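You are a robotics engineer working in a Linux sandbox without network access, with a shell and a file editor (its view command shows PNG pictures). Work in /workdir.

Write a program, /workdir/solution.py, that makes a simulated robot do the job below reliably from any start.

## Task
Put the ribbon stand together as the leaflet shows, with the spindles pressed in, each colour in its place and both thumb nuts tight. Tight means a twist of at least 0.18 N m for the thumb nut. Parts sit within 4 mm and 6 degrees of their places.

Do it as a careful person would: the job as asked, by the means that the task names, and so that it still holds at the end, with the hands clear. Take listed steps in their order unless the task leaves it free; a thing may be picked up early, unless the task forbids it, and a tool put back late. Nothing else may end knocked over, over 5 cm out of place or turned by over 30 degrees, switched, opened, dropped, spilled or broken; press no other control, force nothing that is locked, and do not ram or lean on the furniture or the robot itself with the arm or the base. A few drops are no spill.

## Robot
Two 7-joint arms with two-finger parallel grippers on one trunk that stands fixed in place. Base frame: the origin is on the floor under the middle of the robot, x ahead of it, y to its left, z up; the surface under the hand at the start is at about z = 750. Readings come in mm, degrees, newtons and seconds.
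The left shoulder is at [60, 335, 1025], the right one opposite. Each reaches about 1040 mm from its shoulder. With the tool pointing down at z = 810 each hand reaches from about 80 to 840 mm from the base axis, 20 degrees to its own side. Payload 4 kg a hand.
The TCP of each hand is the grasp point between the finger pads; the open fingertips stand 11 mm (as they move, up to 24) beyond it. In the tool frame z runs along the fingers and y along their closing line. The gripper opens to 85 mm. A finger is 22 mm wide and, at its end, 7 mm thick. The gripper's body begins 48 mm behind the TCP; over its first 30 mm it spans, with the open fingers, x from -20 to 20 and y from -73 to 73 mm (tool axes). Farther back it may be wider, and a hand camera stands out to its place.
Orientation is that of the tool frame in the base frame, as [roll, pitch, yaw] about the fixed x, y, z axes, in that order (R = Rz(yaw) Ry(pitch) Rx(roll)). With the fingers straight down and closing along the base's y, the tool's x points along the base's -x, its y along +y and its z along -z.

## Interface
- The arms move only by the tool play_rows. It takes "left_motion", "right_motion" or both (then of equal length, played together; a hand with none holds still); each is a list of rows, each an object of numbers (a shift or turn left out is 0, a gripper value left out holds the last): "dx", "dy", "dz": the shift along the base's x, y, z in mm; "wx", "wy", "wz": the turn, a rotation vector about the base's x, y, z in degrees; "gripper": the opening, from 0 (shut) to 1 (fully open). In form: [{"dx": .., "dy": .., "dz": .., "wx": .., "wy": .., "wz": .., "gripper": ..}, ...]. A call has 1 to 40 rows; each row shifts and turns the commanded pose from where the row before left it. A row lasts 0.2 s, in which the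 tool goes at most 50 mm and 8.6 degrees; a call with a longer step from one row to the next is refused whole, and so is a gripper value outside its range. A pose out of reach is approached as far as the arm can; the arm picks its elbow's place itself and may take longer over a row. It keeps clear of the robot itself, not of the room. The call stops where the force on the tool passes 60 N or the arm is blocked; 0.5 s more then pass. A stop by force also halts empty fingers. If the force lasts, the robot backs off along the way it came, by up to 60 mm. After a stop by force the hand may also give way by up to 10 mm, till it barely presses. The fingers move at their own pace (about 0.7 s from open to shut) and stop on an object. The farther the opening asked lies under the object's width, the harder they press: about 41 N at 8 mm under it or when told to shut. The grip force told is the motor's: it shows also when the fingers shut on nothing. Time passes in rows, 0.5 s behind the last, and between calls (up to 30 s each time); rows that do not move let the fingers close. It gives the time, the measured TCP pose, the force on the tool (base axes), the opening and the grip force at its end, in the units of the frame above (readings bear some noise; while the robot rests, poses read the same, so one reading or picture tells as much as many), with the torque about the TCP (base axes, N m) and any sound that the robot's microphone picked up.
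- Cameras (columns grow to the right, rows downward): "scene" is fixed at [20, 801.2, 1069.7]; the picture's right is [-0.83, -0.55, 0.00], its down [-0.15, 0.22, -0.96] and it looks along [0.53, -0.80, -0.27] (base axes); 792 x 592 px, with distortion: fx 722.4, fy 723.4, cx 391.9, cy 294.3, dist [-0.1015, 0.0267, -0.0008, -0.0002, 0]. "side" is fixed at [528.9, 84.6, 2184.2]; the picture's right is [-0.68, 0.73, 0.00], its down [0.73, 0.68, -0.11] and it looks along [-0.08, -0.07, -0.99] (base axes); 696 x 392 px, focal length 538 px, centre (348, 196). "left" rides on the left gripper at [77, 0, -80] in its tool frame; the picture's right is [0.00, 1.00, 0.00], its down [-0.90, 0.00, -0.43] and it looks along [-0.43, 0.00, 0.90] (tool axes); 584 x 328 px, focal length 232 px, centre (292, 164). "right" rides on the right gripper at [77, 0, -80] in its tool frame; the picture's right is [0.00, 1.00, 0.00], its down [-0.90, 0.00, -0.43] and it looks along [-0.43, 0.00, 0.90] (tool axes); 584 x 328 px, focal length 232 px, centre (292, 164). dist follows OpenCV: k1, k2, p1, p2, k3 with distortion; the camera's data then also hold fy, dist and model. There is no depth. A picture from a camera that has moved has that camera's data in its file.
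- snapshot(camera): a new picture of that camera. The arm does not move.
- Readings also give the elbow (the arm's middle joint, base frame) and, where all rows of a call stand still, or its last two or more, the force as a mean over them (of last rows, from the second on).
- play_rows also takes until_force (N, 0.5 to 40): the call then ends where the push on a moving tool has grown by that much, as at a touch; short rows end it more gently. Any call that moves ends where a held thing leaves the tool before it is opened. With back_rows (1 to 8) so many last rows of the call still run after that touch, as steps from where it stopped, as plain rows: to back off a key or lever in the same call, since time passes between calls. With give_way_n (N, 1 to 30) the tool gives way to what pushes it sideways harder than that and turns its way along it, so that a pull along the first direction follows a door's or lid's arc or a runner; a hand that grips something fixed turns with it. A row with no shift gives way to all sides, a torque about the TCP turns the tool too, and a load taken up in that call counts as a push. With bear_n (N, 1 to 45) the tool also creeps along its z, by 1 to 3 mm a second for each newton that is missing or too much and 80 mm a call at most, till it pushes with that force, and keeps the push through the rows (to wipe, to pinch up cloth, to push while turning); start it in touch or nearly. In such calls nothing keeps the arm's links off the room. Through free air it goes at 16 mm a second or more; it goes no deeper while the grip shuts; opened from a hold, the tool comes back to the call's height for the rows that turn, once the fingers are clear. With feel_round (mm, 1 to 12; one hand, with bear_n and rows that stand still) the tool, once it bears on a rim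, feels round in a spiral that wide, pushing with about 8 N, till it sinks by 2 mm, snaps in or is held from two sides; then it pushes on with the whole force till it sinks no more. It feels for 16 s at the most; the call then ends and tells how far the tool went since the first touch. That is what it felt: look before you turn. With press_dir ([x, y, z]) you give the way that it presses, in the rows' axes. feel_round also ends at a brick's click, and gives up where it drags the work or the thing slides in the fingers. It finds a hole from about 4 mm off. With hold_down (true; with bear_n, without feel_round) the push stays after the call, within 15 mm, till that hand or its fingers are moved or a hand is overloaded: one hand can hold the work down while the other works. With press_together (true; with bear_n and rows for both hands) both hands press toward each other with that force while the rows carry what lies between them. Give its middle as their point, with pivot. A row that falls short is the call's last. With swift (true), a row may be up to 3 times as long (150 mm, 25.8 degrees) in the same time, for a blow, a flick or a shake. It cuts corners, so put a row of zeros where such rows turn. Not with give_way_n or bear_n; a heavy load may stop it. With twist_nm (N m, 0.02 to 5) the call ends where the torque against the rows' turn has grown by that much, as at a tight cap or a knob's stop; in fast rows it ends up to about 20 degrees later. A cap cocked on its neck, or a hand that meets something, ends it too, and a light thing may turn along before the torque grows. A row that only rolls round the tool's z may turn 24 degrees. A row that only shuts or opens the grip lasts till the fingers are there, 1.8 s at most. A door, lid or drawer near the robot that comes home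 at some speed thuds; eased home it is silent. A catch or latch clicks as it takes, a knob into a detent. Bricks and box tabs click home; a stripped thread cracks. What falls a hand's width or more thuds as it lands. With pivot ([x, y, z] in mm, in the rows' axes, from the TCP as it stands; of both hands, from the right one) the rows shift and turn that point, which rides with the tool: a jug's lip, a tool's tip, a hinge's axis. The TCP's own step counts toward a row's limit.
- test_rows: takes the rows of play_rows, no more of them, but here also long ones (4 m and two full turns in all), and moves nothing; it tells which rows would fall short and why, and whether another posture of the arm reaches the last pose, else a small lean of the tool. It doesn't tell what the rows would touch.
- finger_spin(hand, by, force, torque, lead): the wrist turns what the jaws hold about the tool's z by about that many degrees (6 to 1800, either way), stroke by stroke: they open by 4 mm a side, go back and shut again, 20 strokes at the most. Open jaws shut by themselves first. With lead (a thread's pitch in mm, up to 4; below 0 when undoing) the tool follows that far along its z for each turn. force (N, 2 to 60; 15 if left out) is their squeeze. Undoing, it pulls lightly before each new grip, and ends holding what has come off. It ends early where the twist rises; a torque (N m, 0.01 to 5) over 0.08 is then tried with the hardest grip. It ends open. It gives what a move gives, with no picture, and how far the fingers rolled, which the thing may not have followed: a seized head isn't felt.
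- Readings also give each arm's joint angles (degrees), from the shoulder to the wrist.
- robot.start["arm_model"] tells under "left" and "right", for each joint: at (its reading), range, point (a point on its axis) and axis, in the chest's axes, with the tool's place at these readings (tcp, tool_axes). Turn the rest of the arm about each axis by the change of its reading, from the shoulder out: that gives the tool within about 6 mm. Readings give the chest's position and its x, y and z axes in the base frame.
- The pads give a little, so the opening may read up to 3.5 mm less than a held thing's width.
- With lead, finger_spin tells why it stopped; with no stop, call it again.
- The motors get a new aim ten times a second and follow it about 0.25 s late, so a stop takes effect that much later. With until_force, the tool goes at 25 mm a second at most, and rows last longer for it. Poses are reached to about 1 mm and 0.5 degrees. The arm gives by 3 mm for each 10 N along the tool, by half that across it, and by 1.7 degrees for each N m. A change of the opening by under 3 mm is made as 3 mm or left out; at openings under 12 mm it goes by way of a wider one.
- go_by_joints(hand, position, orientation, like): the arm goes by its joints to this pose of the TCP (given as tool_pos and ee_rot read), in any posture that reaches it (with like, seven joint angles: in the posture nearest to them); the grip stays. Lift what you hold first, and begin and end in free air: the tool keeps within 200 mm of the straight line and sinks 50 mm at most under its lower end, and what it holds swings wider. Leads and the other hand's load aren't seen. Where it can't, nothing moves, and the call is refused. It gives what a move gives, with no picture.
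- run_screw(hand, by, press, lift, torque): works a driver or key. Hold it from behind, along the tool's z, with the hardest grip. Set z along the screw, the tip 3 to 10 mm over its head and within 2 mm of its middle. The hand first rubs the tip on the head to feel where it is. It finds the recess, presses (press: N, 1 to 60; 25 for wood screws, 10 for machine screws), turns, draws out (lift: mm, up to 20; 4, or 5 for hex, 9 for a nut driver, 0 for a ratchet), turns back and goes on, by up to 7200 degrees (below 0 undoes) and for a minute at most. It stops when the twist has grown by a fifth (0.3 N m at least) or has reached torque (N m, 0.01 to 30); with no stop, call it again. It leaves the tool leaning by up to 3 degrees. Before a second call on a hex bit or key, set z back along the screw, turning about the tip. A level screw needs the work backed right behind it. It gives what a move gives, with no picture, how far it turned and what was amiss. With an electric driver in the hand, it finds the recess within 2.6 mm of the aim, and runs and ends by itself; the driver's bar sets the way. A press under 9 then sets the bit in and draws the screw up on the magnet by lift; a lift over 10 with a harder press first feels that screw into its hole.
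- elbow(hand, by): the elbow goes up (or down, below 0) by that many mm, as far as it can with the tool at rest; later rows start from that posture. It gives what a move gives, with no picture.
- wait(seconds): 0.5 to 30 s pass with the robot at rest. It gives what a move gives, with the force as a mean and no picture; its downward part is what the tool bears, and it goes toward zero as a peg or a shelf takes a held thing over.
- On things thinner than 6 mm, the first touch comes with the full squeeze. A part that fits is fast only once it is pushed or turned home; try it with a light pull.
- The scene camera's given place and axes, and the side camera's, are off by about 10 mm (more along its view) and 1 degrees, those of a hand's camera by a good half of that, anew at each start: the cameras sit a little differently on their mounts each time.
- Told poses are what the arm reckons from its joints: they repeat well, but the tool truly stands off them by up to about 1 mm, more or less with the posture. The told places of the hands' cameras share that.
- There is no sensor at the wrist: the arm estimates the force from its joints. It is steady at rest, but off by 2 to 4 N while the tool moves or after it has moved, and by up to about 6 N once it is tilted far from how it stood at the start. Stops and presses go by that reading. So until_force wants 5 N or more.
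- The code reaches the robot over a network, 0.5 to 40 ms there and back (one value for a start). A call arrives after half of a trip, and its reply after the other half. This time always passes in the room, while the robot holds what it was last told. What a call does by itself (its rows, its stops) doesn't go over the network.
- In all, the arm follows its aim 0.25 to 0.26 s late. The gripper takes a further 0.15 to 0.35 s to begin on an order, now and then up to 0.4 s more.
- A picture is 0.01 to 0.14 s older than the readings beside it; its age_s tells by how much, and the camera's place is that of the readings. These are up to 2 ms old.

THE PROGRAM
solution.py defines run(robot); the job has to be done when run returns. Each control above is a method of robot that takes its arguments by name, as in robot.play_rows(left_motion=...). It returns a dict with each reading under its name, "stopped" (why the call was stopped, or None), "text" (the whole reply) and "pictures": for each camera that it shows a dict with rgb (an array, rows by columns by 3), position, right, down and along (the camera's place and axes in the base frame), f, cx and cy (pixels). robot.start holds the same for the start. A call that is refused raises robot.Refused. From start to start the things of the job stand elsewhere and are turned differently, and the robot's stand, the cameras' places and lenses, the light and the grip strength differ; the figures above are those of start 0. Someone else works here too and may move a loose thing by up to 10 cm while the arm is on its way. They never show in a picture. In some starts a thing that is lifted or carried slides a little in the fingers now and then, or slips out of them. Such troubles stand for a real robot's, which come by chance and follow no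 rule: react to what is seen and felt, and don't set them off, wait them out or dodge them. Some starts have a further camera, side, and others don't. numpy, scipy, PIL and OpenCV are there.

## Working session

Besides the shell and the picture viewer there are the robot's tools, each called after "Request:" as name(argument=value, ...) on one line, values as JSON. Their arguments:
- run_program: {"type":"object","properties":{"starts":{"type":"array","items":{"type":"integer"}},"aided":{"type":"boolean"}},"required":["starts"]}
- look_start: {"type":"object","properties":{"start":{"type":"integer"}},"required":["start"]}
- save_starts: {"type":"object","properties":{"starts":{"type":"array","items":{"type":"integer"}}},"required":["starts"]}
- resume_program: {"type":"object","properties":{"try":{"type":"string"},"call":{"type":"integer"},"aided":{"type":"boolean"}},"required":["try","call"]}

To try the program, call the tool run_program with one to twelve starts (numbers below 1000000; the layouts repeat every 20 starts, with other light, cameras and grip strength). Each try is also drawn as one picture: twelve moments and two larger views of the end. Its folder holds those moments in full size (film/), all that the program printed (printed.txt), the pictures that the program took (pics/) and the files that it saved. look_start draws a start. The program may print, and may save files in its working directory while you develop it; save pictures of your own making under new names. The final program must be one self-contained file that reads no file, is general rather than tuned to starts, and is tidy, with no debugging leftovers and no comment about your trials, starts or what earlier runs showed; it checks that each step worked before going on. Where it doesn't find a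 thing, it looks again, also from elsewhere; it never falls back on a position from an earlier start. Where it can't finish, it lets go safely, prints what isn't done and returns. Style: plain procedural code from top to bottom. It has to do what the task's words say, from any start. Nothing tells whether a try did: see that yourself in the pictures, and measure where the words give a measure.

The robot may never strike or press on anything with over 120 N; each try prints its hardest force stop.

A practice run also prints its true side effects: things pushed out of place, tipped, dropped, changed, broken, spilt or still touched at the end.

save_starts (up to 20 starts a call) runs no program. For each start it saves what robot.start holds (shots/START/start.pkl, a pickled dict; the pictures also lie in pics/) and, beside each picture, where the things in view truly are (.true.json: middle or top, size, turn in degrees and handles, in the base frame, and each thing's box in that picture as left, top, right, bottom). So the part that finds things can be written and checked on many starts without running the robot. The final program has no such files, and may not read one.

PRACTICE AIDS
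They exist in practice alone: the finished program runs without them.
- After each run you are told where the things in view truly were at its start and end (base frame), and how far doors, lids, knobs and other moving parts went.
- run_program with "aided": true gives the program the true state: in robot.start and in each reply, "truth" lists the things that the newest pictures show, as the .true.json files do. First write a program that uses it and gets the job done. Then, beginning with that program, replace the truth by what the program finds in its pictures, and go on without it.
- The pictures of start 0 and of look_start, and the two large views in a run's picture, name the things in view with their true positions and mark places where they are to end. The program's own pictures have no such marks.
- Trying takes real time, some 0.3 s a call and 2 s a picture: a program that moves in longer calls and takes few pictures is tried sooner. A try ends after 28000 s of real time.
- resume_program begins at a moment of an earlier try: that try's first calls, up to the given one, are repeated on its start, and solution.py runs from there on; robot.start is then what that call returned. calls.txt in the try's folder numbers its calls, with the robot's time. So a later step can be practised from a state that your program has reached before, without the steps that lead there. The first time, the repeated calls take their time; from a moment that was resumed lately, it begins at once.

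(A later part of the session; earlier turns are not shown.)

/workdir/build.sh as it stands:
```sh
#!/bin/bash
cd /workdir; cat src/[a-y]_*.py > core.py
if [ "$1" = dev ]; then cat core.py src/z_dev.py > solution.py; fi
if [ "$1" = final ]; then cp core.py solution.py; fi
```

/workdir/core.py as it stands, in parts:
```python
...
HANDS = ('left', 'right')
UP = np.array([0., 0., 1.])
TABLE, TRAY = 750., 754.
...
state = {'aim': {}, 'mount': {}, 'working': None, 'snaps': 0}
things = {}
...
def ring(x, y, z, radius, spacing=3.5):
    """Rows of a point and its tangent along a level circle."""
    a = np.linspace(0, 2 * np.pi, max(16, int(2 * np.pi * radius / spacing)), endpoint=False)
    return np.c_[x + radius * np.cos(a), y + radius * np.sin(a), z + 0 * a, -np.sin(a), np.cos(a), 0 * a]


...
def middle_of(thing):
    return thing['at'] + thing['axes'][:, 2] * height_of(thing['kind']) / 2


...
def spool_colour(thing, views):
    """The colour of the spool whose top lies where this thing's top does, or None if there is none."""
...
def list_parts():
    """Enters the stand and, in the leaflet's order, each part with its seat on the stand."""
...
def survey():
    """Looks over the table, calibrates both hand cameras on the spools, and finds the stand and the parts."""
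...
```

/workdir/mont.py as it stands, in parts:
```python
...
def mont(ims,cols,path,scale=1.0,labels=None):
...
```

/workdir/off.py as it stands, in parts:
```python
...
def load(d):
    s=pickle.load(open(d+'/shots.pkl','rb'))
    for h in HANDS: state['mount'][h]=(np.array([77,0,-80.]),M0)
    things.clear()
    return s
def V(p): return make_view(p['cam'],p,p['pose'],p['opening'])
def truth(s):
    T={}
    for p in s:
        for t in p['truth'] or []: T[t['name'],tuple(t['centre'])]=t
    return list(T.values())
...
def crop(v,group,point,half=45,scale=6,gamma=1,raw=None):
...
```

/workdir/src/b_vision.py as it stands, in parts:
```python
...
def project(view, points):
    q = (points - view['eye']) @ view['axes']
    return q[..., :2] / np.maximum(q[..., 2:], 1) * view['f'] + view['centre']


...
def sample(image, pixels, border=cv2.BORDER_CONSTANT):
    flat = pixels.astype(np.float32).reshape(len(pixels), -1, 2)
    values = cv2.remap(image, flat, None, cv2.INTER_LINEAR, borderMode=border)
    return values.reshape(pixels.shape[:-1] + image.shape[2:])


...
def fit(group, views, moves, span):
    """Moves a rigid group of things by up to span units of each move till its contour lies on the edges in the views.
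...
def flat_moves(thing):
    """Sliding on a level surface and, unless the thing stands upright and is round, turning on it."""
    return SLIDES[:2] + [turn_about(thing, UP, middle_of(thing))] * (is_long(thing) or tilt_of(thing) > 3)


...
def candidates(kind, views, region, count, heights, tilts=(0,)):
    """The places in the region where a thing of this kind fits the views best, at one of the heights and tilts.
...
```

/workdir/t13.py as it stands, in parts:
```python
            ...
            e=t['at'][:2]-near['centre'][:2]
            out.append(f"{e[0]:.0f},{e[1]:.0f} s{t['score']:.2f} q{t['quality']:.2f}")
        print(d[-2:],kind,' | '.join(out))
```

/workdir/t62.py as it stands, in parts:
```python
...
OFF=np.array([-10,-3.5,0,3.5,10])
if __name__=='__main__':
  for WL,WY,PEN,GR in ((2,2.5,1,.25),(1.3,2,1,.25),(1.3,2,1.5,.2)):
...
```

```bash
cd /workdir && cat src/f_job.py; cat src/z_dev.py
```

```text
# ---------------------------------------------------------------- the job

def list_parts():
    """Enters the stand and, in the leaflet's order, each part with its seat on the stand."""
    seats = [(f'spindle {i + 1}', 'spindle', (SPINDLE_X, y, SPINDLE_FOOT)) for i, y in enumerate(SPINDLE_YS)]
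    for level, (stack, y) in itertools.product(range(4), zip(STACKS, SPINDLE_YS)):
        below = sum(SPOOL_HEIGHTS[colour] for colour in stack[:level])
        seats += [(colour, colour, (SPINDLE_X, y, COLLAR_TOP + below)) for colour in stack[level:level + 1]]
    seats += [('guide', 'guide', (GUIDE_X, 0, BASE_TOP)), ('bar', 'bar', (SPINDLE_X, 0, POST_TOP))]
    seats += [(f'nut {i + 1}', 'nut', (SPINDLE_X, y, STUD_TOP - 4)) for i, y in enumerate(POST_YS)]
    things.clear()
    things['stand'] = dict(name='stand', kind='stand', state='lost')
    for name, kind, seat in seats:
        things[name] = dict(name=name, kind=kind, seat=np.array(seat, float), state='lost', failures=[], turned=0,
                            fast=kind not in ('spindle', 'nut'))
    return list(things.values())[1:]


def take_readings(robot):
    """Notes where the hands and their cameras are at the start."""
    state.update(robot=robot, reading=robot.start, working=None)
    for hand in HANDS:
        arm = robot.start['arm_model'][hand]
        state['aim'][hand] = np.array([0, 0, 0, math.copysign(180, arm['at'][6] * arm['axis'][6][2]), 0, 0])
        pose = state['aim'][hand] = measured(hand)
        picture, tool = robot.start['pictures'][hand], tool_axes(pose)
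        axes = Rotation.from_matrix(np.array([picture['right'], picture['down'], picture['along']]).T).as_matrix()
        state['mount'][hand] = (picture['position'] - pose[:3]) @ tool, tool.T @ axes


def survey():
    """Looks over the table, calibrates both hand cameras on the spools, and finds the stand and the parts."""
    views, spools, regions = {}, {}, {}
    for hand, y in zip(HANDS, (320, -200)):
        plain_posture(hand, np.array([540, y, 1020, 0, 25, 0.]))
        views[hand] = [look(hand)]
        find_spools(views[hand], WORKSPACE, spools)
    places = np.array([spool['at'] for spool in spools.values()]).reshape(-1, 3)
    for hand, side in zip(HANDS, (1, -1)):
        own = places[side * (places[:, 1] - places[:, 1].mean()) > 0] if len(places) > 5 else []
        if not len(own):
            return False
        middle, state['working'] = np.median(own, 0), None
        views[hand] += look_round(hand, middle + [20, 0, 20], [(-65, 25), (0, 0), (65, 25)], 930)
        if calibrate(hand, views[hand]) > .6:
            views[hand] = look_round(hand, middle + [20, 0, 20], [(75, 10), (30, 25), (-30, 0), (-75, 20)], 930)
            if calibrate(hand, views[hand]) > 1:
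                return False
        regions[hand] = (middle[0] - 120, middle[0] + 220, middle[1] - 190, middle[1] + 190)
    park('left')
    for name in ('stand', 'bar'):
        spot(things[name], views['left'] + views['right'], WORKSPACE)
    spools = {}
    for hand in HANDS:
        find_spools(views[hand], regions[hand], spools)
    for colour, found in spools.items():
        note(things[colour], found)
    for kind in ('guide', 'spindle', 'nut'):
        found = sorted((thing for hand in HANDS for thing in find(kind, views[hand], regions[hand])), key=lambda thing: -thing['quality'])
        for thing in (thing for thing in things.values() if thing['kind'] == kind):
            if found:
                note(thing, found[0])
                found = [other for other in found if np.linalg.norm(other['at'] - thing['at']) > 22]
    return all([search(thing) for thing in things.values() if thing['state'] == 'lost'])


def nearer_hand(point):
    return min(HANDS, key=lambda hand: np.linalg.norm(point - SHOULDERS[hand]))


def search(thing):
    """Looks for a thing from two sides: first about where it was last, then all over the table."""
    others = [other['at'] for other in known_things()]
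    x, y, _ = np.median(others, 0) if others else (500, 50, 0)
    places = [thing['at']] if 'at' in thing else []
    places += [np.array([x + dx, y + dy, TRAY]) for dy in (0, 300, -280) for dx in (-60, 90)]
    for place in places:
        hand, place = nearer_hand(place), np.r_[place[:2], TRAY + 20]
        views = look_round(hand, place, [(azimuth(hand, place) + turn, 15) for turn in (-40, 40)], 960)
        if spot(thing, views, around(place, 280 if SHAPES[thing['kind']]['boxes'] else 170)):
            return True
    return False


def take(thing, plan):
    """Picks a thing up, looking at it twice on the way down. Leaves it held, or else loose or lost."""
    hand, width = plan['hand'], GRIPS[thing['kind']][0]
    planned, top = thing['at'], thing['at'][2] + max(SHAPES[thing['kind']]['edges'][:, 2])
    middle = np.r_[planned[:2], (planned[2] + top) / 2]
    if not travel(hand, viewpoint(hand, middle, CLEAR + 35, *plan['take'][3:5]), width=width + plan['room'] + 20):
        thing['failures'].append((hand, plan['take']))
        return
    for near in (False, True):
        if not spot(thing, [look(hand)], around(planned, 260 if SHAPES[thing['kind']]['boxes'] else 160)):
            thing['failures'].append((hand, plan['take']))
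            return
        pose = grip_pose(thing, plan['offset'], square_yaw(thing, plan['take'][3]), plan['lean'])
        if np.abs(pose - plan['take']).max() > 6:
            return
        if near:
            move(hand, [at_least(pose, top + 36)], width=width + plan['room'])
            move(hand, [pose], step=5, until_force=8)
        else:
            move(hand, [at_least(pose, CLEAR + 30), at_least(pose, top + 42)], step=22, width=width + plan['room'])
    short = measured(hand)[2] - pose[2]
    if 1.5 < short < 5:
        move(hand, [raised(state['aim'][hand], 1.5)])
    if short < 5 and np.abs(measured(hand) - pose)[[0, 1, 3]].max() < 3:
        set_fingers(hand, 0)
        if holds(hand, thing):
            now = measured(hand)
            tool = tool_axes(now)
            centred = ((thing['at'] - now[:3]) @ tool) * [1, 0, 1]
            turn = about_z(now[3] - square_yaw(thing, now[3]))
            thing.update(state='held', hand=hand, grip=(centred, tool.T @ turn @ thing['axes']), origin=pose, blocked=False)
            move(hand, [raised(pose, 22)], step=8)
            return
        set_fingers(hand, width + plan['room'])
    thing['failures'].append((hand, plan['take']))
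    move(hand, [at_least(state['aim'][hand], CLEAR + 30)], step=20)


def seat_pose(thing, near):
    """The pose, turned like the given one, in which the held thing sits on its seat."""
    offset, axes = thing['grip']
    tool, stand = tool_axes(near), things['stand']
    upright = Rotation.align_vectors([UP], [tool @ axes[:, 2]])[0].as_matrix()
    tool = upright @ tool
    if SHAPES[thing['kind']]['boxes']:
        tool = about_z(wrapped(2 * (heading(stand['axes'][:, 0]) - heading(tool @ axes[:, 0]))) / 2) @ tool
    return pose_of(seated(thing)['at'] - tool @ offset, tool, near[3])


def toward_hand(guide, pose):
    """A shift of 1 mm along the seated guide, from its middle toward a hand in this pose."""
    along = things['stand']['axes'][:, 1]
    return np.r_[along * np.sign(along @ (pose[:3] - seated(guide)['at'])), 0, 0, 0]


def line_up(thing, plan, height):
    """Measures the held thing against the stand in one picture and brings it over its seat, its foot at this height.

    The guide is kept 4 mm short of the nearer channel's end. Returns the pose that seats it so, or None on a mishap."""
    hand = plan['hand']
    if thing['state'] != 'held':
        return None
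    view = look(hand)
    if thing['kind'] != 'guide' or thing['blocked']:
        spot_in_hand(thing, view)
    if not spot_stand([view]):
        return None
    pose = seat_pose(thing, plan['leave'])
    if thing['kind'] == 'guide':
        pose -= 4 * toward_hand(thing, pose)
    above = raised(pose, height - thing['seat'][2])
    if np.abs(above - state['aim'][hand])[[0, 1, 3]].max() > 15:
        return None
    move(hand, [at_least(above, state['aim'][hand][2]), above], step=20)
    return pose if thing['state'] == 'held' and np.abs(measured(hand) - above).max() < 3 else None


def lower(hand, pose, force):
    """Goes down to a pose, or till something stays in the way. Returns how far above the pose the hand ends."""
    for _ in range(3):
        before = measured(hand)[2]
        if move(hand, [pose], step=5, until_force=force) or abs(measured(hand)[2] - before) < 1.5 or measured(hand)[2] - pose[2] < 2:
            break
        stopped_at = measured(hand)[2]
        move(hand, [raised(state['aim'][hand], 3)])
        move(hand, [at_least(pose, stopped_at - 4)], step=2, until_force=force)
        if measured(hand)[2] > stopped_at - 1.5:
            break
    return measured(hand)[2] - pose[2]


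def insert(thing, plan, pose):
    """Lowers the held thing into its seat, feeling for the hole if it lands beside it. Returns whether it is in."""
    hand, kind, snaps = plan['hand'], thing['kind'], state['snaps']
    depth = ENTRIES[kind] - thing['seat'][2]
    goal = raised(pose, 5.5 if kind == 'guide' else plan['drop'] or -.5)
    entered = pose[2] + depth - min(10, max(2.2, depth * .35))
    lower(hand, goal, 7)
    if measured(hand)[2] > entered and thing['state'] == 'held':
        bear(hand, 20 if kind == 'spindle' else 9, feel_round=4 if kind == 'spindle' else 3)
        if kind != 'spindle' and goal[2] + 2 < measured(hand)[2] < entered:
            lower(hand, np.r_[state['aim'][hand][:2], goal[2], state['aim'][hand][3:]], 7)
    if kind == 'bar':
        entered = pose[2] + 5
        if measured(hand)[2] > entered and thing['state'] == 'held':  # One end is on its stud, the other has to find its own.
            bear(hand, 7, turns=[.3] * 6 + [-.3] * 12 + [.3] * 6)
    if thing['state'] != 'held' or (measured(hand)[2] > entered and state['snaps'] == snaps):
        thing['blocked'] = True
        return False
    if kind == 'guide':  # With the nearer end against its channel's end, the other one is over its own channel.
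        move(hand, [at_least(state['aim'][hand], goal[2]) + 10 * toward_hand(thing, pose)], step=2, trim=0, until_force=9)
    if kind == 'spindle':
        for force in (26, 32, 38, 44):
            if state['snaps'] == snaps:
                bear(hand, force)
        thing['fast'] = state['snaps'] > snaps
    return True


def place(thing, plan):
    """Carries the held thing to its seat and lets go of it there. Leaves it placed, or else still held or lost."""
    hand, entry = plan['hand'], ENTRIES[thing['kind']]
    options = leave_options(hand, thing, plan['offset'], plan['lean'])
    if options:
        _, plan['leave'], plan['drop'] = min(options, key=lambda option: option[0] + abs(option[1][3] - plan['leave'][3]) / 150)
    pose = None
    if options and travel(hand, raised(seat_pose(thing, plan['leave']), CLEAR - TABLE - thing['seat'][2])):
        for height in (entry + 12, entry + 4)[thing['kind'] in SPOOL_HEIGHTS:]:
            pose = line_up(thing, plan, height)
            if pose is None:
                break
    if pose is None:
        thing['failures'].append((hand, plan['leave']))
    elif insert(thing, plan, pose):
        set_fingers(hand, GRIPS[thing['kind']][0] + NARROW_ROOM)
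        thing.update(seated(thing), state='placed')
    move(hand, [at_least(state['aim'][hand], CLEAR + 30)], step=20)


def fit_near_seat(thing, views):
    """A copy of the thing, moved from its seat onto the edges in the views. A long one may also have an end up."""
    trial = seated(thing)
    across, along, _ = trial['axes'].T
    if SHAPES[thing['kind']]['boxes']:
        fit([trial], views, [np.r_[along, 0, 0, 0] * 1.3, np.r_[UP, 0, 0, 0] * .8, np.r_[0, 0, 0, across] / 130], 14)
    trial['quality'], trial['seen'] = fit([trial], views, flat_moves(trial), 1)
    return trial


def seen_seated(thing, hand):
    """Looks, from more sides if need be, whether a thing sits on its seat. Leaves it placed, or else loose or lost."""
    (yaw, lean), views, trial = state['aim'][hand][3:5], [], None
    for yaw in yaw + np.array([0, 45, 90]) * math.copysign(1, azimuth(hand, thing['at']) - yaw):
        thing.update(seated(thing), state='loose')
        point, side = thing['at'] + 20 * UP, about_z(yaw)[:, 1]
        if SHAPES[thing['kind']]['boxes']:  # Only a slanting view shows whether an end is up.
            point -= side * (side @ thing['axes'][:, 0]) * (1000 - thing['at'][2]) / 2
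        view = look_round(hand, point, [(yaw, lean)], CLEAR + 45)
        views += view * spot_stand(view)
        thing.update(seated(thing), state='lost')
        trial = fit_near_seat(thing, views)
        if looks_right(trial, views, expected=True) and np.linalg.norm(trial['at'] - thing['at']) < 4:
            thing['state'] = 'placed'
            return True
    if looks_right(trial, views, expected=True):
        note(thing, trial)
    return False


def note_turn(nut, angle):
    """Notes that a nut was turned down its stud by this angle, as far as the bar lets it."""
    nut['turned'] += angle
    nut['seat'][2] = max(POST_TOP + 12, nut['seat'][2] - angle / 360)
    nut.update(seated(nut))


def felt_twists(hand, stroke):
    """Makes a stroke step by step, and returns the torque against it at each step."""
    twists = []
    for pose in stroke:
        move(hand, [pose], rest=0, trim=0)
        twists.append(state['reading'][hand + '_torque'][2])
    return twists


def turn_leaning(nut, hand, lean, first, last):
    """Screws a nut down with a leaning hand, stroke by stroke, till it twists back firmly. Returns whether it did."""
    yaws = np.linspace(first, last, math.ceil((first - last) / 7.5) + 1)
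    stroke = [grip_pose(nut, 0, yaw, lean) for yaw in yaws]
    free, twists = np.mean(felt_twists(hand, stroke[1:])), []
    for _ in range(int(3600 / (first - last))):
        stroke = [grip_pose(nut, 0, yaw, lean) for yaw in yaws]
        move(hand, stroke[::-1], rest=0)
        set_fingers(hand, 0)
        if not holds(hand, nut):
            break
        if nut['turned'] > 1700:
            twists += felt_twists(hand, stroke[1:])
        else:
            move(hand, stroke[1:], rest=0, trim=0)
        if not holds(hand, nut):
            break
        set_fingers(hand, GRIPS['nut'][0] + 10)
        note_turn(nut, first - last)
        if nut['turned'] > 2500 and np.mean(twists[-24:]) - free > .17:
            return True
    return False


def spin_upright(nut, hand):
    """Screws a nut down with an upright hand till it has run down its stud and twists back. Returns whether it did."""
    for _ in range(5):
        state['reading'] = state['robot'].finger_spin(hand=hand, by=900, torque=.25, lead=1, force=25)
        state['aim'][hand][3] = azimuth(hand, nut['at'])
        state['aim'][hand] = measured(hand)
        note_turn(nut, abs(state['reading']['fingers rolled']))
        if state['reading']['stopped']:
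            break
    return 'twist' in str(state['reading']['stopped']) and nut['turned'] > 1700


def tighten(nut):
    """Screws a nut that sits on its stud down tight. Returns whether it is."""
    strokes = choose_strokes(nut)
    if not strokes:
        return False
    lean, hand, first, last = strokes
    yaw = first if lean else (first + last) / 2
    travel(hand, raised(grip_pose(nut, 0, yaw, lean), 35), width=GRIPS['nut'][0] + WIDE_ROOM)
    if not spot_stand([look(hand)]):
        return False
    pose = grip_pose(nut, 0, yaw, lean)
    move(hand, [raised(pose, 15)])
    tight = lower(hand, pose, 8) < 3 and (turn_leaning(nut, hand, lean, first, last) if lean else spin_upright(nut, hand))
    set_fingers(hand, GRIPS['nut'][0] + WIDE_ROOM)
    move(hand, [at_least(state['aim'][hand], CLEAR + 40)], step=20)
    return tight


def fit_part(thing):
    """Brings one part from wherever it is to its seat. Returns whether it is there."""
    plan = None
    for _ in range(10):
        if thing['state'] == 'lost' and not search(thing):
            return False
        if thing['state'] == 'loose':
            plan = choose_grip(thing)
            if plan is None:
                return False
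            take(thing, plan)
        if thing['state'] == 'held':
            place(thing, plan)
        at_seat = np.linalg.norm((thing['at'] - seated(thing)['at'])[:2]) < 15
        if thing['state'] in ('placed', 'lost') and at_seat and seen_seated(thing, plan['hand']):
            return True
    return False


def let_go():
    """Sets down what is still held where it was taken, and draws the working hand back."""
    for thing in things.values():
        if thing['state'] == 'held':
            hand = thing['hand']
            travel(hand, raised(thing['origin'], 25))
            lower(hand, thing['origin'], 7)
            set_fingers(hand, GRIPS[thing['kind']][0] + WIDE_ROOM)
    if state['working']:
        park(state['working'])


def run(robot):
    parts = list_parts()
    take_readings(robot)
    try:
        for part in parts if survey() else []:
            if not fit_part(part):
                break
            if part['kind'] == 'nut':
                part['fast'] = tighten(part) or tighten(part)
    except robot.Refused as refusal:
        print('The robot refused a move:', refusal)
    let_go()
    undone = [part['name'] + (' (not fast)' if part['state'] == 'placed' else '') for part in parts
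              if part['state'] != 'placed' or not part['fast']]
    print('Not done: ' + ', '.join(undone) if undone else 'The ribbon stand is put together.')


# ---- development logging (not part of the final program)
import pickle as _pickle, time as _time, traceback as _tb, copy as _copy
np.set_printoptions(precision=1, suppress=True, linewidth=200)
_L, _S = [], []
def _log(*a):
    _L.append(f"{state['reading']['clock']:7.1f} " + ' '.join(map(str, a)))
def _wrap(name, before=None, after=None):
    f = globals()[name]
    def g(*a, **k):
        if before: before(*a, **k)
        r = f(*a, **k)
        if after: after(r, *a, **k)
        return r
    globals()[name] = g
def _extra():
    r = state['reading']
    return ' '.join(l for l in r['text'].split('\n') if not l.startswith(('clock', 'left_', 'right_', 'chest', 'left joints', 'right joints')))[:200]
def _moved(r, hand, poses, **k):
    rd = state['reading']
    _log('  move', hand[0], poses[-1], 'err', measured(hand) - poses[-1], 'F', rd[hand + '_ft_force'], 'o', opening(hand), 'el', np.round(rd[hand + '_joint angles']).astype(int), k.get('until_force', ''), _extra())
_wrap('move', after=_moved)
_wrap('plain_posture', after=lambda r, h, p: _moved(r, h, [p]))
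_wrap('set_fingers', after=lambda r, h, w: _log('  fingers', h[0], w, '->', opening(h), 'Tz', state['reading'][h + '_torque'][2], _extra()))
_wrap('bear', after=lambda r, h, f, **k: _log('  bear', h[0], f, k, r, measured(h), _extra()))
def _truth(thing):
    key = {'stand': 'base', 'bar': 'top bar'}.get(thing['kind'], thing['kind'])
    ts = [t for t in state.get('truth') or [] if key in t['name']]
    if not ts or 'at' not in thing: return ''
    h = {'stand': 137, 'spindle': 119, 'bar': 12, 'guide': 40}.get(thing['kind']) or SPOOL_HEIGHTS.get(thing['kind'], 14)
    c = thing['at'] + thing['axes'][:, 2] * h / 2
    t = min(ts, key=lambda t: np.linalg.norm(c - t['centre']))
    return f"vs truth {c - t['centre']} tilt {t.get('tilt')}"
def _look(hand):
    r = state['robot'].snapshot(camera=hand)
    p = r['pictures'][hand]
    state['truth'] = r.get('truth')
    _S.append(dict(p, cam=hand, truth=r.get('truth'), pose=measured(hand), opening=opening(hand), things=_copy.deepcopy(things), mount=dict(state['mount']), clock=state['reading']['clock'], tag=_tb.extract_stack()[-2].name))
    _log('  look', len(_S) - 1, hand[0], _S[-1]['tag'])
    return make_view(hand, p, measured(hand), opening(hand))
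look = _look
_Q = [None]
_wrap('fit', after=lambda r, *a: _Q.__setitem__(0, f'q{r[0]:.2f} n{r[1]}'))
def _tilt(t): return round(math.degrees(math.acos(min(1, t['axes'][2, 2]))), 1)
_wrap('spot', after=lambda r, t, *a: _log(' spot', t['name'], r, t.get('at'), f"q{t.get('quality', 0):.2f}", _Q[0], _truth(t)))
_wrap('spot_stand', after=lambda r, v: _log(' stand', r, things['stand']['at'], round(heading(things['stand']['axes'][:, 0]), 2), _Q[0], _truth(things['stand'])))
_G = [None]
_wrap('spot_in_hand', before=lambda t, v: _G.__setitem__(0, t['at']), after=lambda r, t, v: _log(' inhand', t['name'], r, 'shift', (t['at'] - _G[0]) @ tool_axes(v['pose']), 'tilt', _tilt(t), _Q[0], _truth(t)))
_wrap('calibrate', after=lambda r, h, v: _log(' calibrate', h, round(r, 2), state['mount'][h][0]))
_wrap('choose_grip', after=lambda r, t: _log('PLAN', t['name'], r))
_wrap('survey', after=lambda r: _log('SURVEY', r, [(t['name'], t['at'].round(), round(t['quality'], 2)) for t in things.values() if 'at' in t]))
_wrap('search', before=lambda t: _log('SEARCH', t['name']))
_wrap('take', after=lambda r, t, p: _log('TAKE', t['name'], t['state']))
_wrap('place', after=lambda r, t, p: _log('PLACE', t['name'], t['state'], t.get('fast', '')))
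_wrap('seen_seated', after=lambda r, t, h: _log('SEATED', t['name'], r, t['state'], _Q[0], _truth(t)))
_wrap('spin_upright', after=lambda r, t, h: _log(' spin', r, measured(h), _extra()))
_wrap('felt_twists', after=lambda r, h, s: _log(' TWISTS', r, round(np.mean(r), 3), opening(h)))
_wrap('tighten', after=lambda r, t: _log('TIGHT', t['name'], r))
_run = run
def run(robot):
    try:
        _run(robot)
    except BaseException:
        _L.append(_tb.format_exc()); print(_tb.format_exc()[-600:])
    open('log.txt', 'w').write('\n'.join(_L) + '\n')
    _pickle.dump(_S, open('shots.pkl', 'wb'))
    print('clock', state['reading']['clock'], 'pictures', len(_S))
```

```bash
cd /workdir && cat off.py ed.py mont.py drops.py; echo ------; cat t33.py; echo ------; cat t34.py; echo ------; cat t44.py; echo -----; cat lg.sh sec.sh; ls runs | tr '\n' ' '
```

```text
import pickle,glob,time,numpy as np,cv2
from core import *
import core
from mont import mont
np.set_printoptions(precision=2,suppress=True,linewidth=170)
a=np.arcsin(.43); M0=np.array([[0,1,0],[-np.cos(a),0,-np.sin(a)],[-np.sin(a),0,np.cos(a)]]).T
def load(d):
    s=pickle.load(open(d+'/shots.pkl','rb'))
    for h in HANDS: state['mount'][h]=(np.array([77,0,-80.]),M0)
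    things.clear()
    return s
def V(p): return make_view(p['cam'],p,p['pose'],p['opening'])
def truth(s):
    T={}
    for p in s:
        for t in p['truth'] or []: T[t['name'],tuple(t['centre'])]=t
    return list(T.values())
def draw(v,group,scale=2,blockers=None):
    im=cv2.resize(v['rgb'].clip(0,255).astype(np.uint8),None,fx=scale,fy=scale,interpolation=cv2.INTER_CUBIC)
    cs,_=cv2.findContours((cv2.resize(v['free'],None,fx=scale,fy=scale)>.5).astype(np.uint8),cv2.RETR_LIST,cv2.CHAIN_APPROX_SIMPLE); cv2.drawContours(im,cs,-1,(255,0,255),1)
    for t in group:
        P,_=contour(t,v['eye']); k=visible(P,v,known_things(group))
        for q in project(v,P[k]): cv2.circle(im,tuple((((q+.5)*scale-.5)*16).round().astype(int)),12,(0,255,255),-1,cv2.LINE_AA,4)
    return im
def restore(p):
    import copy
    things.clear(); things.update(copy.deepcopy(p['things'])); state['mount'].update(p['mount'])
    return V(p)
def crop(v,group,point,half=45,scale=6,gamma=1,raw=None):
    c=project(v,point).round().astype(int)
    src=v['rgb'] if raw is None else raw.astype(np.float32)
    im=cv2.getRectSubPix((255*(src/255).clip(0,1)**gamma).astype(np.uint8),(2*half+1,2*half+1),tuple(map(float,c)))
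    im=cv2.resize(im,None,fx=scale,fy=scale,interpolation=cv2.INTER_CUBIC)
    for t in group:
        P,_=contour(t,v['eye']); k=visible(P,v,known_things(group))
        for q in project(v,P[k])-c+half: cv2.circle(im,tuple((((q+.5)*scale-.5)*16).round().astype(int)),20,(255,0,0),-1,cv2.LINE_AA,4)
    return im
def sub(path, old, new):
    path='/workdir/src/'+path; s=open(path).read(); assert s.count(old)==1,(path,old[:60],s.count(old)); open(path,'w').write(s.replace(old,new))
def between(path, a, b, new):
    path='/workdir/src/'+path; s=open(path).read(); i=s.index(a); j=s.index(b,i) if b else len(s); open(path,'w').write(s[:i]+new+s[j:])
import cv2,numpy as np
def mont(ims,cols,path,scale=1.0,labels=None):
    out=[]
    for i,a in enumerate(ims):
        a=np.ascontiguousarray(a)
        if a.dtype!=np.uint8: a=np.clip(a,0,255).astype(np.uint8)
        if a.ndim==2: a=cv2.cvtColor(a,cv2.COLOR_GRAY2RGB)
        if scale!=1: a=cv2.resize(a,None,fx=scale,fy=scale,interpolation=cv2.INTER_CUBIC if scale>1 else cv2.INTER_AREA)
        a=a.copy()
        t=str(labels[i]) if labels is not None else str(i)
        cv2.putText(a,t,(4,14),cv2.FONT_HERSHEY_SIMPLEX,0.45,(0,0,0),3); cv2.putText(a,t,(4,14),cv2.FONT_HERSHEY_SIMPLEX,0.45,(255,255,0),1)
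        out.append(a)
    H=max(a.shape[0] for a in out); W=max(a.shape[1] for a in out)
    rows=(len(out)+cols-1)//cols
    M=np.zeros((rows*H,cols*W,3),np.uint8)
    for i,a in enumerate(out): M[i//cols*H:i//cols*H+a.shape[0],i%cols*W:i%cols*W+a.shape[1]]=a
    cv2.imwrite(path,M[...,::-1])
from off import *
def drops(pattern='runs/018_*'):
    for d in sorted(glob.glob(pattern)):
        s=load(d)
        idx=[i for i,p in enumerate(s) if 'dropped' in p]
        for k in range(0,len(idx),4):
            P=[s[i] for i in idx[k:k+4]]; name=P[0]['dropped']
            key={'bar':'top bar'}.get(name,name.split()[0])
            before={tuple(t['centre']) for p in s[:idx[k]] for t in p['truth'] or []}
            T={tuple(t['centre']):t for p in P for t in p['truth'] or [] if key in t['name']}
            new=[t for c,t in T.items() if c not in before]
            t=min(new or T.values(),key=lambda t:np.linalg.norm((np.array(t['centre'])-P[0]['place'])[:2]),default=None)
            yield d[-2:]+'#%d'%idx[k],name,P,t,list(T.values())
------
from off import *
import collections
# replay spot() for takes, and spot_in_hand, seen_seated on stored pictures
C=collections.Counter()
for d in sorted(glob.glob('runs/014_*')):
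    s=load(d); final=s[-1]['mount']
    for i,p in enumerate(s):
        if d.endswith('51') and i>86: continue
        v=restore(dict(p,mount=final))
        for t in p['truth'] or []:
            c=[k for k in SPOOL_HEIGHTS if k in t['name'] and 'spool' in t['name']]
            if not c or things[c[0]]['state']=='held': continue
            c=c[0]; h=SPOOL_HEIGHTS[c]
            tr=dict(kind=c,at=np.array(t['centre'],float)-UP*h/2,axes=np.eye(3),state=things[c]['state'])
            old=things[c]['state']; things[c]['state']='lost'
            q,n=fit([tr],[v],flat_moves(tr),1)
            if q>.45 and n>60 and np.linalg.norm(tr['at']-v['eye'])<450:
                r=spool_colour(tr,[v]); k='ok' if r==c else 'none' if r is None else 'WRONG'; C[k]+=1
                if k!='ok' and n>75: print(d,i,c,r,round(q,2),n,old,p['tag'])
            things[c]['state']=old
print(C)
------
from off import *
for d in sorted(glob.glob('runs/014_*')):
    s=load(d); final=s[-1]['mount']; state['mount'].update(final); list_parts()
    vs={h:[V(p) for p in s[:8] if p['cam']==h] for h in HANDS}
    T={t['name'].split()[0]:np.array(t['centre']) for t in truth(s[:8]) if 'spool' in t['name']}
    first={}
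    for h in HANDS: find_spools(vs[h][:1],WORKSPACE,first)
    f={}
    for h in HANDS: find_spools(vs[h],WORKSPACE,f)
    print(d,len(first),max(np.abs(x['at']-T[c])[:2].max() for c,x in first.items()).round(1),len(f),max(np.abs(x['at']-T[c])[:2].max() for c,x in f.items()).round(1))
    for i,p in enumerate(s):
        if p['tag']!='line_up': continue
        v=restore(p); t=[t for t in things.values() if t['state']=='held']
        if not t: continue
        t=t[0]; t['blocked']=False; a=t['at'].copy(); ok=spot_in_hand(t,v)
        if abs(t['at'][2]-a[2])>1 or not ok: print('  ',i,t['name'],ok,t['at']-a)
------
from off import *
import sys
for d in sorted(glob.glob('runs/016_*')):
    s=load(d); log=open(d+'/log.txt').read().split('\n')
    out=[]; i=0
    while i<len(s):
        p=s[i]
        who=[n for n in('guide','bar') if p['things'][n]['state']=='loose' and p['tag']=='look_round' and np.linalg.norm(p['things'][n]['at']-p['things']['stand']['at']-p['things']['stand']['axes']@p['things'][n]['seat'])<.01] if 'at' in p['things']['stand'] and 'at' in p['things']['guide'] and 'at' in p['things']['bar'] else []
        if who and s[i-1]['tag']=='line_up':
            v=restore(p); t=things[who[0]]; ok=spot_stand([v]); t.update(seated(t),state='lost'); t0=time.time()
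            tr=fit_near_seat(t,[v]); T=[x for x in p['truth'] if who[0] in x['name']][0]
            h=20 if who[0]=='guide' else 6
            e=(tr['at']+h*tr['axes'][:,2]-T['centre'])@t['axes']
            out.append(f"{who[0][0]} d{np.linalg.norm(tr['at']-t['at']):.1f} t{np.degrees(np.arccos(min(1,tr['axes'][2,2]))):.1f}/{T['tilt']} e{e[1]:.0f},{e[2]:.0f} q{tr['quality']:.2f}{'' if looks_right(tr,[v],True) else ' NO'}")
        i+=1
    print(d[-2:],' | '.join(out))
-----
#!/bin/bash
# compact view of a log: lg.sh dir from to
sed -n "${2:-1},${3:-9999}p" $1/log.txt | sed -E 's/ el \[[^]]*\]//; s/stopped in row [0-9]+ \((left|right) hand\): /STOP /; s/the force on the tool changed.*/force/; s/array|np.float64//g; s/ +/ /g; s/\[ /[/g; s/\. / /g' | cut -c1-${W:-190}
#!/bin/bash
# sec.sh run 'from pattern' lines
n=$(grep -n "$2" runs/$1/log.txt | head -1 | cut -d: -f1); ./lg.sh runs/$1 $((n+${4:-0})) $((n+$3))
002_start0 003_start0 004_start0 005_start0 006_start0 007_start0 008_start0 009_start0 010_start0 011_start21 011_start23 011_start24 011_start26 011_start31 011_start32 011_start33 011_start38 012_start40 012_start41 012_start51 013_start40 013_start41 013_start43 013_start44 013_start51 013_start52 014_start40 014_start41 014_start43 014_start44 014_start51 014_start52 015_start61 015_start62 015_start64 015_start65 015_start66 015_start67 015_start68 015_start69 015_start71 015_start72 015_start73 015_start76 016_start61 016_start62 016_start64 016_start67 016_start72 016_start73 017_start101 017_start103 017_start104 017_start110 017_start111 017_start112 017_start113 017_start114 017_start115 017_start117 017_start118 017_start119 018_start80 018_start81 018_start82 018_start83 018_start85 018_start87 018_start88 018_start91 018_start93 018_start94 018_start96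 018_start99 
```

```bash
cd /workdir && cat t59.py; echo -----; cat t65.py; echo -----; cat exp_drop.py; echo ----; cat t15.py
```

```text
from drops import *
L=pickle.load(open('lying.pkl','rb'))
for tag,name,P,t,T in drops():
    if 'spindle' in name and t['tilt']>10:
        restore(P[0]); vs=[V(p) for p in P]; t0=time.time()
        res=[]
        for k,x in enumerate(lying_spindles(vs,around(P[0]['place'],170))):
                e=min(max(np.linalg.norm(x['at']-y['at']),np.linalg.norm(middle_of(x)-middle_of(y))) for g,y in L.items() if g[:2]==tag[:2] and g<=tag)
                res.append((x['quality'],x['seen'],e,k//2))
        res.sort(key=lambda r:-r[0]*r[1]**.3)
        f=lambda r:f"q{r[0]:.2f} n{r[1]} e{r[2]:.0f} #{r[3]}"
        print(tag,f'{time.time()-t0:.0f}s',f(res[0]),'BAD',' | '.join([f(r) for r in res if r[2]>20][:3]))
-----
from drops import *
out={}
for tag,name,P,t,T in drops():
    if name in SPOOL_HEIGHTS and (5<t['tilt']<175 or t['foot_top_z'][0]>760):
        restore(P[0]); vs=[V(p) for p in P]; t0=time.time(); h=SPOOL_HEIGHTS[name]
        C=candidates(name,vs,around(P[0]['place'],170),6,TRAY+h/2+np.array([5,15,25]),(10,28,46,64))
        res=[(x['quality'],x['seen'],np.linalg.norm(middle_of(x)-t['centre']),k,tilt_of(x),spool_colour(x,vs),x) for k,x in enumerate(C)]
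        res.sort(key=lambda r:-r[0])
        f=lambda r:f"q{r[0]:.2f} n{r[1]} e{r[2]:.0f} #{r[3]} t{r[4]:.0f} {r[5]}"
        print(tag,name,t['tilt'],f'{time.time()-t0:.0f}s',' | '.join(f(r) for r in res[:3]))
        if res[0][2]<4: out[tag]=res[0][6]
pickle.dump(out,open('tilted.pkl','wb'))
-----

# ---- experiment: let things fall on the way, and look at them
def drop_views(place):
    hand = nearer_hand(place)
    for turn, side in ((-45, -90), (-45, 90), (45, 90), (45, -90)):
        yaw = azimuth(hand, place) + turn
        travel(hand, viewpoint(hand, np.r_[place[:2], TRAY + 10] + side * about_z(yaw)[:, 1], 950, yaw, 15), width=85)
        look(hand)
def _run(robot):
    parts = list_parts(); take_readings(robot)
    survey()
    rng = np.random.default_rng(int(abs(robot.start['left_tool_pos'][0]) * 1000))
    out = []
    for name in ['spindle 1', 'spindle 2', 'spindle 3'] + list(rng.choice(list(SPOOL_HEIGHTS), 2, replace=False)) + [rng.choice(['guide', 'bar', 'nut 1'])]:
        t = things[name]
        if t['state'] != 'loose': continue
        for _ in range(3):
            if t['state'] == 'loose':
                plan = choose_grip(t)
                if plan: take(t, plan)
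        if t['state'] != 'held': continue
        hand = plan['hand']
        a = state['aim'][hand]
        goal = raised(seat_pose(t, plan['leave']), CLEAR - TABLE - t['seat'][2])
        phase = rng.choice(['lift', 'carry', 'down'])
        if phase == 'lift':
            move(hand, [raised(a, rng.uniform(0, 70))], step=25)
        elif phase == 'carry':
            top = np.r_[a[:2], goal[2], a[3:]]
            move(hand, [top, top + (goal - top) * rng.uniform(.15, .9)])
        else:
            travel(hand, goal)
            move(hand, [raised(goal, -rng.uniform(0, 1) * (CLEAR - TABLE - ENTRIES[t['kind']] - 12))], step=20)
        place = t['at'].copy()
        t['state'] = 'lost'
        set_fingers(hand, GRIPS[t['kind']][0] + 8)
        move(hand, [at_least(state['aim'][hand], CLEAR + 60)])
        _log('DROP', name, phase, place)
        n = len(_S)
        drop_views(place)
        for s in _S[n:]: s.update(dropped=name, phase=phase, place=place)
    let_go()
----
from off import *
import tr,sys
def parts():
    seats=[('spindle %d'%(i+1),'spindle',(SPINDLE_X,y,SPINDLE_FOOT)) for i,y in enumerate(SPINDLE_YS)]
    for level in range(4):
        for stack,y in zip(STACKS,SPINDLE_YS):
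            if level<len(stack): seats.append((stack[level],stack[level],(SPINDLE_X,y,COLLAR_TOP+sum(SPOOL_HEIGHTS[c] for c in stack[:level]))))
    return seats+[('guide','guide',(GUIDE_X,0,BASE_TOP)),('bar','bar',(SPINDLE_X,0,POST_TOP))]+[('nut %d'%(i+1),'nut',(SPINDLE_X,y,133)) for i,y in enumerate(POST_YS)]
for i in map(int,sys.argv[1:]):
    T=tr.things(i); things.clear()
    def get(n): return [t for t in T if n in t['name']]
    def mk(kind,t,z,turn=0): return dict(kind=kind,at=np.r_[t['centre'][:2],z].astype(float),axes=about_z(t['yaw']+90 if kind in('stand','bar','guide') else 0),state='loose',failures=[])
    things['stand']=mk('stand',get('base')[0],750)
    things['stand']['name']='stand'; sp=sorted(get('spindle'),key=lambda t:t['centre'][1]); s0=np.array(sp[0]['centre'],float)
    d=np.array(sp[-1]['centre'])-s0; R=about_z(heading(d)-90)
    for name,kind,seat in parts():
        if kind=='spindle': t=mk(kind,sp[int(name[-1])-1],754)
        elif kind=='nut': t=mk(kind,dict(centre=s0+R@[(5,-55,0),(-35,-90,0)][int(name[-1])-1]),754)
        else: t=mk(kind,get({'bar':'top bar'}.get(kind,kind))[0],750 if kind=='bar' else 754)
        t['seat']=np.array(seat); t['name']=name; things[name]=t
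    out=[]; t0=time.time()
    for name,kind,seat in parts():
        p=choose_grip(things[name])
        out.append(f"{name[:3]}:"+('NONE' if p is None else f"{p['hand'][0]}{p['lean']}/{p['take'][3]:.0f}/{p['leave'][3]:.0f}"+(f"d{p['drop']:.0f}" if p['drop']>1 else '')+f"c{p['cost']:.0f}"))
        things[name].update(seated(things[name]),state='placed')
        if kind=='nut':
            c=choose_strokes(things[name]); out.append('T:'+('NONE' if c is None else f'{c[1][0]}{c[0]}/{c[2]-c[3]:.0f}'))
    print(i,things['stand']['at'][:2],f"{heading(things['stand']['axes'][:,0]):.0f} {time.time()-t0:.0f}s",' '.join(out),flush=True)
```

```bash
cd /workdir && ./build.sh && cat > sv.py <<'EOF'
from off import *
import sys
from multiprocessing import Pool
def replay(d):
    s=load(d); list_parts(); state['mount'].update(s[0]['mount']); q=list(s); used=[]
    def nxt(hand):
        p=q.pop(0); assert p['cam']==hand,(d,hand); used.append(V(p)); return used[-1]
    core.plain_posture=lambda *a:None; core.park=lambda *a:None; core.search=lambda t:False
    core.look=nxt; core.look_round=lambda hand,point,angles,height=0:[nxt(hand) for _ in angles]
    core.survey()
    return s,used
def one(d):
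    t0=time.time()
    try: s,used=replay(d)
    except AssertionError as e: return d[5:]+' diverged'
    T=truth(s[:8]); out=[]
    for t in things.values():
        if t['state']=='lost': out.append('MISS '+t['name']); continue
        key={'stand':'base','bar':'top bar'}.get(t['kind'],t['kind']); ts=[x for x in T if key in x['name']]
        if ts:
            e=min(np.linalg.norm((middle_of(t)-x['centre'])[:2]) for x in ts)
            if e>2: out.append(f"{t['name']} e{e:.0f}")
    sp=[f"{t['quality']:.2f}" for t in things.values() if t['kind']=='spindle' and 'at' in t]
    return f"{d[5:]} {time.time()-t0:.0f}s mounts {[state['mount'][h][0].round(1).tolist() for h in HANDS]} sp {' '.join(sp)} w {things['white'].get('quality',0):.2f} "+', '.join(out)
if __name__=='__main__':
    ds=sorted(sum((glob.glob(p) for p in sys.argv[1:]),[]))
    with Pool(2) as P:
        for r in P.imap(one,ds): print(r,flush=True)
EOF
export OMP_NUM_THREADS=1 OPENBLAS_NUM_THREADS=1; time python sv.py 'runs/017_*' 'runs/018_*'
```

```text
017_start101 10s mounts [[84.2, -1.5, -78.8], [82.2, -2.9, -82.0]] sp 0.59 0.58 w 0.88 MISS spindle 3
017_start103 10s mounts [[83.1, 2.5, -80.4], [78.9, -2.4, -70.1]] sp 0.53 0.51 0.48 w 0.00 MISS white
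017_start104 11s mounts [[63.3, 1.6, -67.5], [75.7, 2.2, -83.3]] sp 0.74 0.65 w 0.86 MISS spindle 3
017_start110 11s mounts [[82.8, 4.8, -90.9], [79.6, 4.2, -85.7]] sp 0.70 0.67 0.67 w 0.00 MISS white
017_start111 11s mounts [[79.6, 1.8, -81.2], [72.8, 6.7, -78.2]] sp 0.67 0.67 0.62 w 0.88 
017_start112 10s mounts [[77.5, -3.7, -75.2], [77.3, 4.2, -75.2]] sp 0.63 0.61 0.58 w 0.84 
017_start113 11s mounts [[83.5, 1.4, -88.9], [79.8, 0.5, -75.0]] sp 0.66 0.65 0.61 w 0.80 
017_start114 11s mounts [[77.8, 4.2, -72.4], [76.8, -5.3, -75.9]] sp 0.72 0.70 0.61 w 0.87 
017_start115 11s mounts [[86.4, -0.4, -85.0], [76.9, -1.7, -78.1]] sp 0.67 0.67 0.62 w 0.00 MISS white
017_start117 10s mounts [[74.5, 0.8, -83.4], [71.3, -5.0, -79.1]] sp 0.78 0.63 0.46 w 0.94 
017_start118 11s mounts [[81.2, -0.1, -81.7], [79.6, 3.4, -76.5]] sp 0.69 0.68 0.68 w 0.91 
017_start119 11s mounts [[76.5, -0.5, -76.3], [71.1, 5.8, -81.5]] sp 0.70 0.69 0.68 w 0.93 
018_start80 11s mounts [[74.6, 1.9, -76.5], [78.4, 2.4, -79.6]] sp 0.68 0.65 0.62 w 0.82 
018_start81 10s mounts [[82.0, -5.0, -82.5], [73.9, 0.3, -86.6]] sp 0.66 0.65 0.64 w 0.88 
018_start82 12s mounts [[81.9, 6.4, -84.5], [79.4, -3.0, -82.1]] sp 0.65 0.63 0.62 w 0.83 
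018_start83 11s mounts [[74.6, -1.0, -78.3], [77.0, 2.1, -76.6]] sp 0.71 0.70 0.69 w 0.94 
018_start85 11s mounts [[82.7, 3.0, -84.6], [79.7, 0.6, -72.7]] sp 0.66 0.65 0.65 w 0.00 MISS white
018_start87 11s mounts [[81.0, -3.5, -81.7], [68.4, 2.3, -67.4]] sp 0.64 0.61 0.59 w 0.85 
018_start88 11s mounts [[81.6, 6.6, -81.2], [76.8, 3.4, -67.7]] sp 0.76 0.70 0.65 w 0.92 
018_start91 11s mounts [[77.7, -1.9, -83.5], [80.0, -0.4, -77.7]] sp 0.62 0.58 0.55 w 0.65 spindle 1 e2
018_start93 10s mounts [[75.4, -1.7, -75.5], [77.8, 1.4, -85.2]] sp 0.68 0.62 w 0.93 MISS spindle 3
018_start94 11s mounts [[76.5, 1.3, -86.3], [79.2, -5.7, -84.2]] sp 0.73 0.69 0.66 w 0.94 
018_start96 12s mounts [[83.0, 3.4, -87.1], [79.4, -3.1, -84.8]] sp 0.68 0.64 0.57 w 0.86 bar e2
018_start99 13s mounts [[75.8, -6.5, -78.3], [86.1, 0.4, -89.4]] sp 0.73 0.72 0.71 w 0.90 
real	2m12.757s
user	4m16.963s
sys	0m2.040s
```

```bash
cd /workdir && cat > t66.py <<'EOF'
from sv import *
ims=[];lab=[]
for d in ['runs/017_start103','runs/017_start110','runs/017_start115','runs/018_start85']:
    s,used=replay(d)
    W=[p['things']['white']['at'] for p in s if p['things']['white']['state']=='loose']
    vs=[v for v in used if v['hand']=='left']
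    C=candidates('white',vs,(260,900,100,680),9,[TRAY])
    print(d,W[:1],[(c['at'][:2].round().tolist(),round(c['score'],2),round(c['quality'],2),spool_colour(c,vs)) for c in C[:4]])
    at=W[0] if W else C[0]['at']
    t=dict(kind='white',at=at,axes=np.eye(3),state='loose'); print('  fit',fit([t],vs,flat_moves(t),3),t['at'],spool_colour(t,vs))
    for v in vs:
        ims.append(crop(v,[t],t['at']+UP*42,50,3)); lab.append(d[-3:])
        circles=[t['at']+[0,0,42]+r*ring(0,0,0,1,.2)[:,:3] for r in (24.8,18.5,3)]
        fl,la,ho=(sample(v['rgb'],project(v,c)) for c in circles)
        print('   ',np.median(fl,0).round(),np.median(la,0).round(),np.percentile(ho,30).round(),np.array(colorsys.rgb_to_hsv(*np.median(la/(fl+1),0)))*[360,1,1])
mont(ims,4,'v/a.png',labels=lab)
EOF
python t66.py
```

```text
runs/017_start103 [] [([534.0, 395.0], np.float64(0.54), 0.62, None), ([751.0, 655.0], np.float64(0.24), 0.31, None), ([775.0, 235.0], np.float64(0.23), 0.31, None), ([803.0, 137.0], np.float64(0.21), 0.57, None)]
  fit (0.6160677244109974, 189) [533.71 394.64 754.  ] None
    [255. 255. 254.] [255. 255. 255.] 53.0 [221.43   0.     1.  ]
    [254. 254. 254.] [255. 255. 255.] 55.0 [252.59   0.     1.  ]
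    [254. 255. 252.] [255. 255. 255.] 49.0 [246.54   0.01   1.  ]
    [0. 0. 0.] [0. 0. 0.] 0.0 [0. 0. 0.]
runs/017_start110 [array([561.44, 458.37, 754.  ])] [([562.0, 459.0], np.float64(0.58), 0.76, None), ([295.0, 155.0], np.float64(0.18), 0.16, None), ([717.0, 596.0], np.float64(0.16), 0.4, None), ([803.0, 388.0], np.float64(0.16), 0.36, None)]
  fit (0.7628875607727064, 264) [561.5  458.87 754.  ] None
    [255. 254. 253.] [254. 254. 254.] 56.0 [238.38   0.01   1.  ]
    [254. 255. 254.] [255. 254. 254.] 40.0 [255.54   0.     1.  ]
    [254. 254. 254.] [254. 254. 254.] 42.0 [281.3   0.    1. ]
    [253. 247. 242.] [254. 251. 248.] 46.0 [211.12   0.02   1.02]
runs/017_start115 [array([566.18, 361.2 , 754.  ])] [([565.0, 361.0], np.float64(0.69), 0.75, None), ([766.0, 667.0], np.float64(0.21), 0.28, None), ([461.0, 526.0], np.float64(0.19), 0.15, None), ([779.0, 239.0], np.float64(0.19), 0.22, None)]
  fit (0.7523373699561048, 264) [565.49 360.89 754.  ] None
    [247. 253. 247.] [249. 254. 254.] 41.0 [248.13   0.02   1.02]
    [254. 254. 254.] [255. 254. 254.] 30.0 [326.04   0.     1.  ]
    [243. 249. 243.] [244. 253. 253.] 28.0 [223.75   0.04   1.04]
    [254. 254. 254.] [254. 254. 254.] 33.0 [309.5   0.    1. ]
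runs/018_start85 [array([466.91, 363.49, 754.  ])] [([467.0, 363.0], np.float64(0.68), 0.81, None), ([758.0, 178.0], np.float64(0.27), 0.44, None), ([759.0, 340.0], np.float64(0.23), 0.42, None), ([359.0, 520.0], np.float64(0.2), 0.22, None)]
  fit (0.8099513234732051, 264) [467.03 363.06 754.  ] None
    [254. 254. 254.] [255. 254. 254.] 36.0 [60.61  0.    1.  ]
    [252. 253. 253.] [254. 254. 254.] 40.0 [30.5  0.   1. ]
    [248. 249. 246.] [249. 252. 255.] 34.0 [216.53   0.03   1.03]
    [248. 248. 248.] [249. 252. 254.] 43.0 [204.74   0.02   1.02]
```

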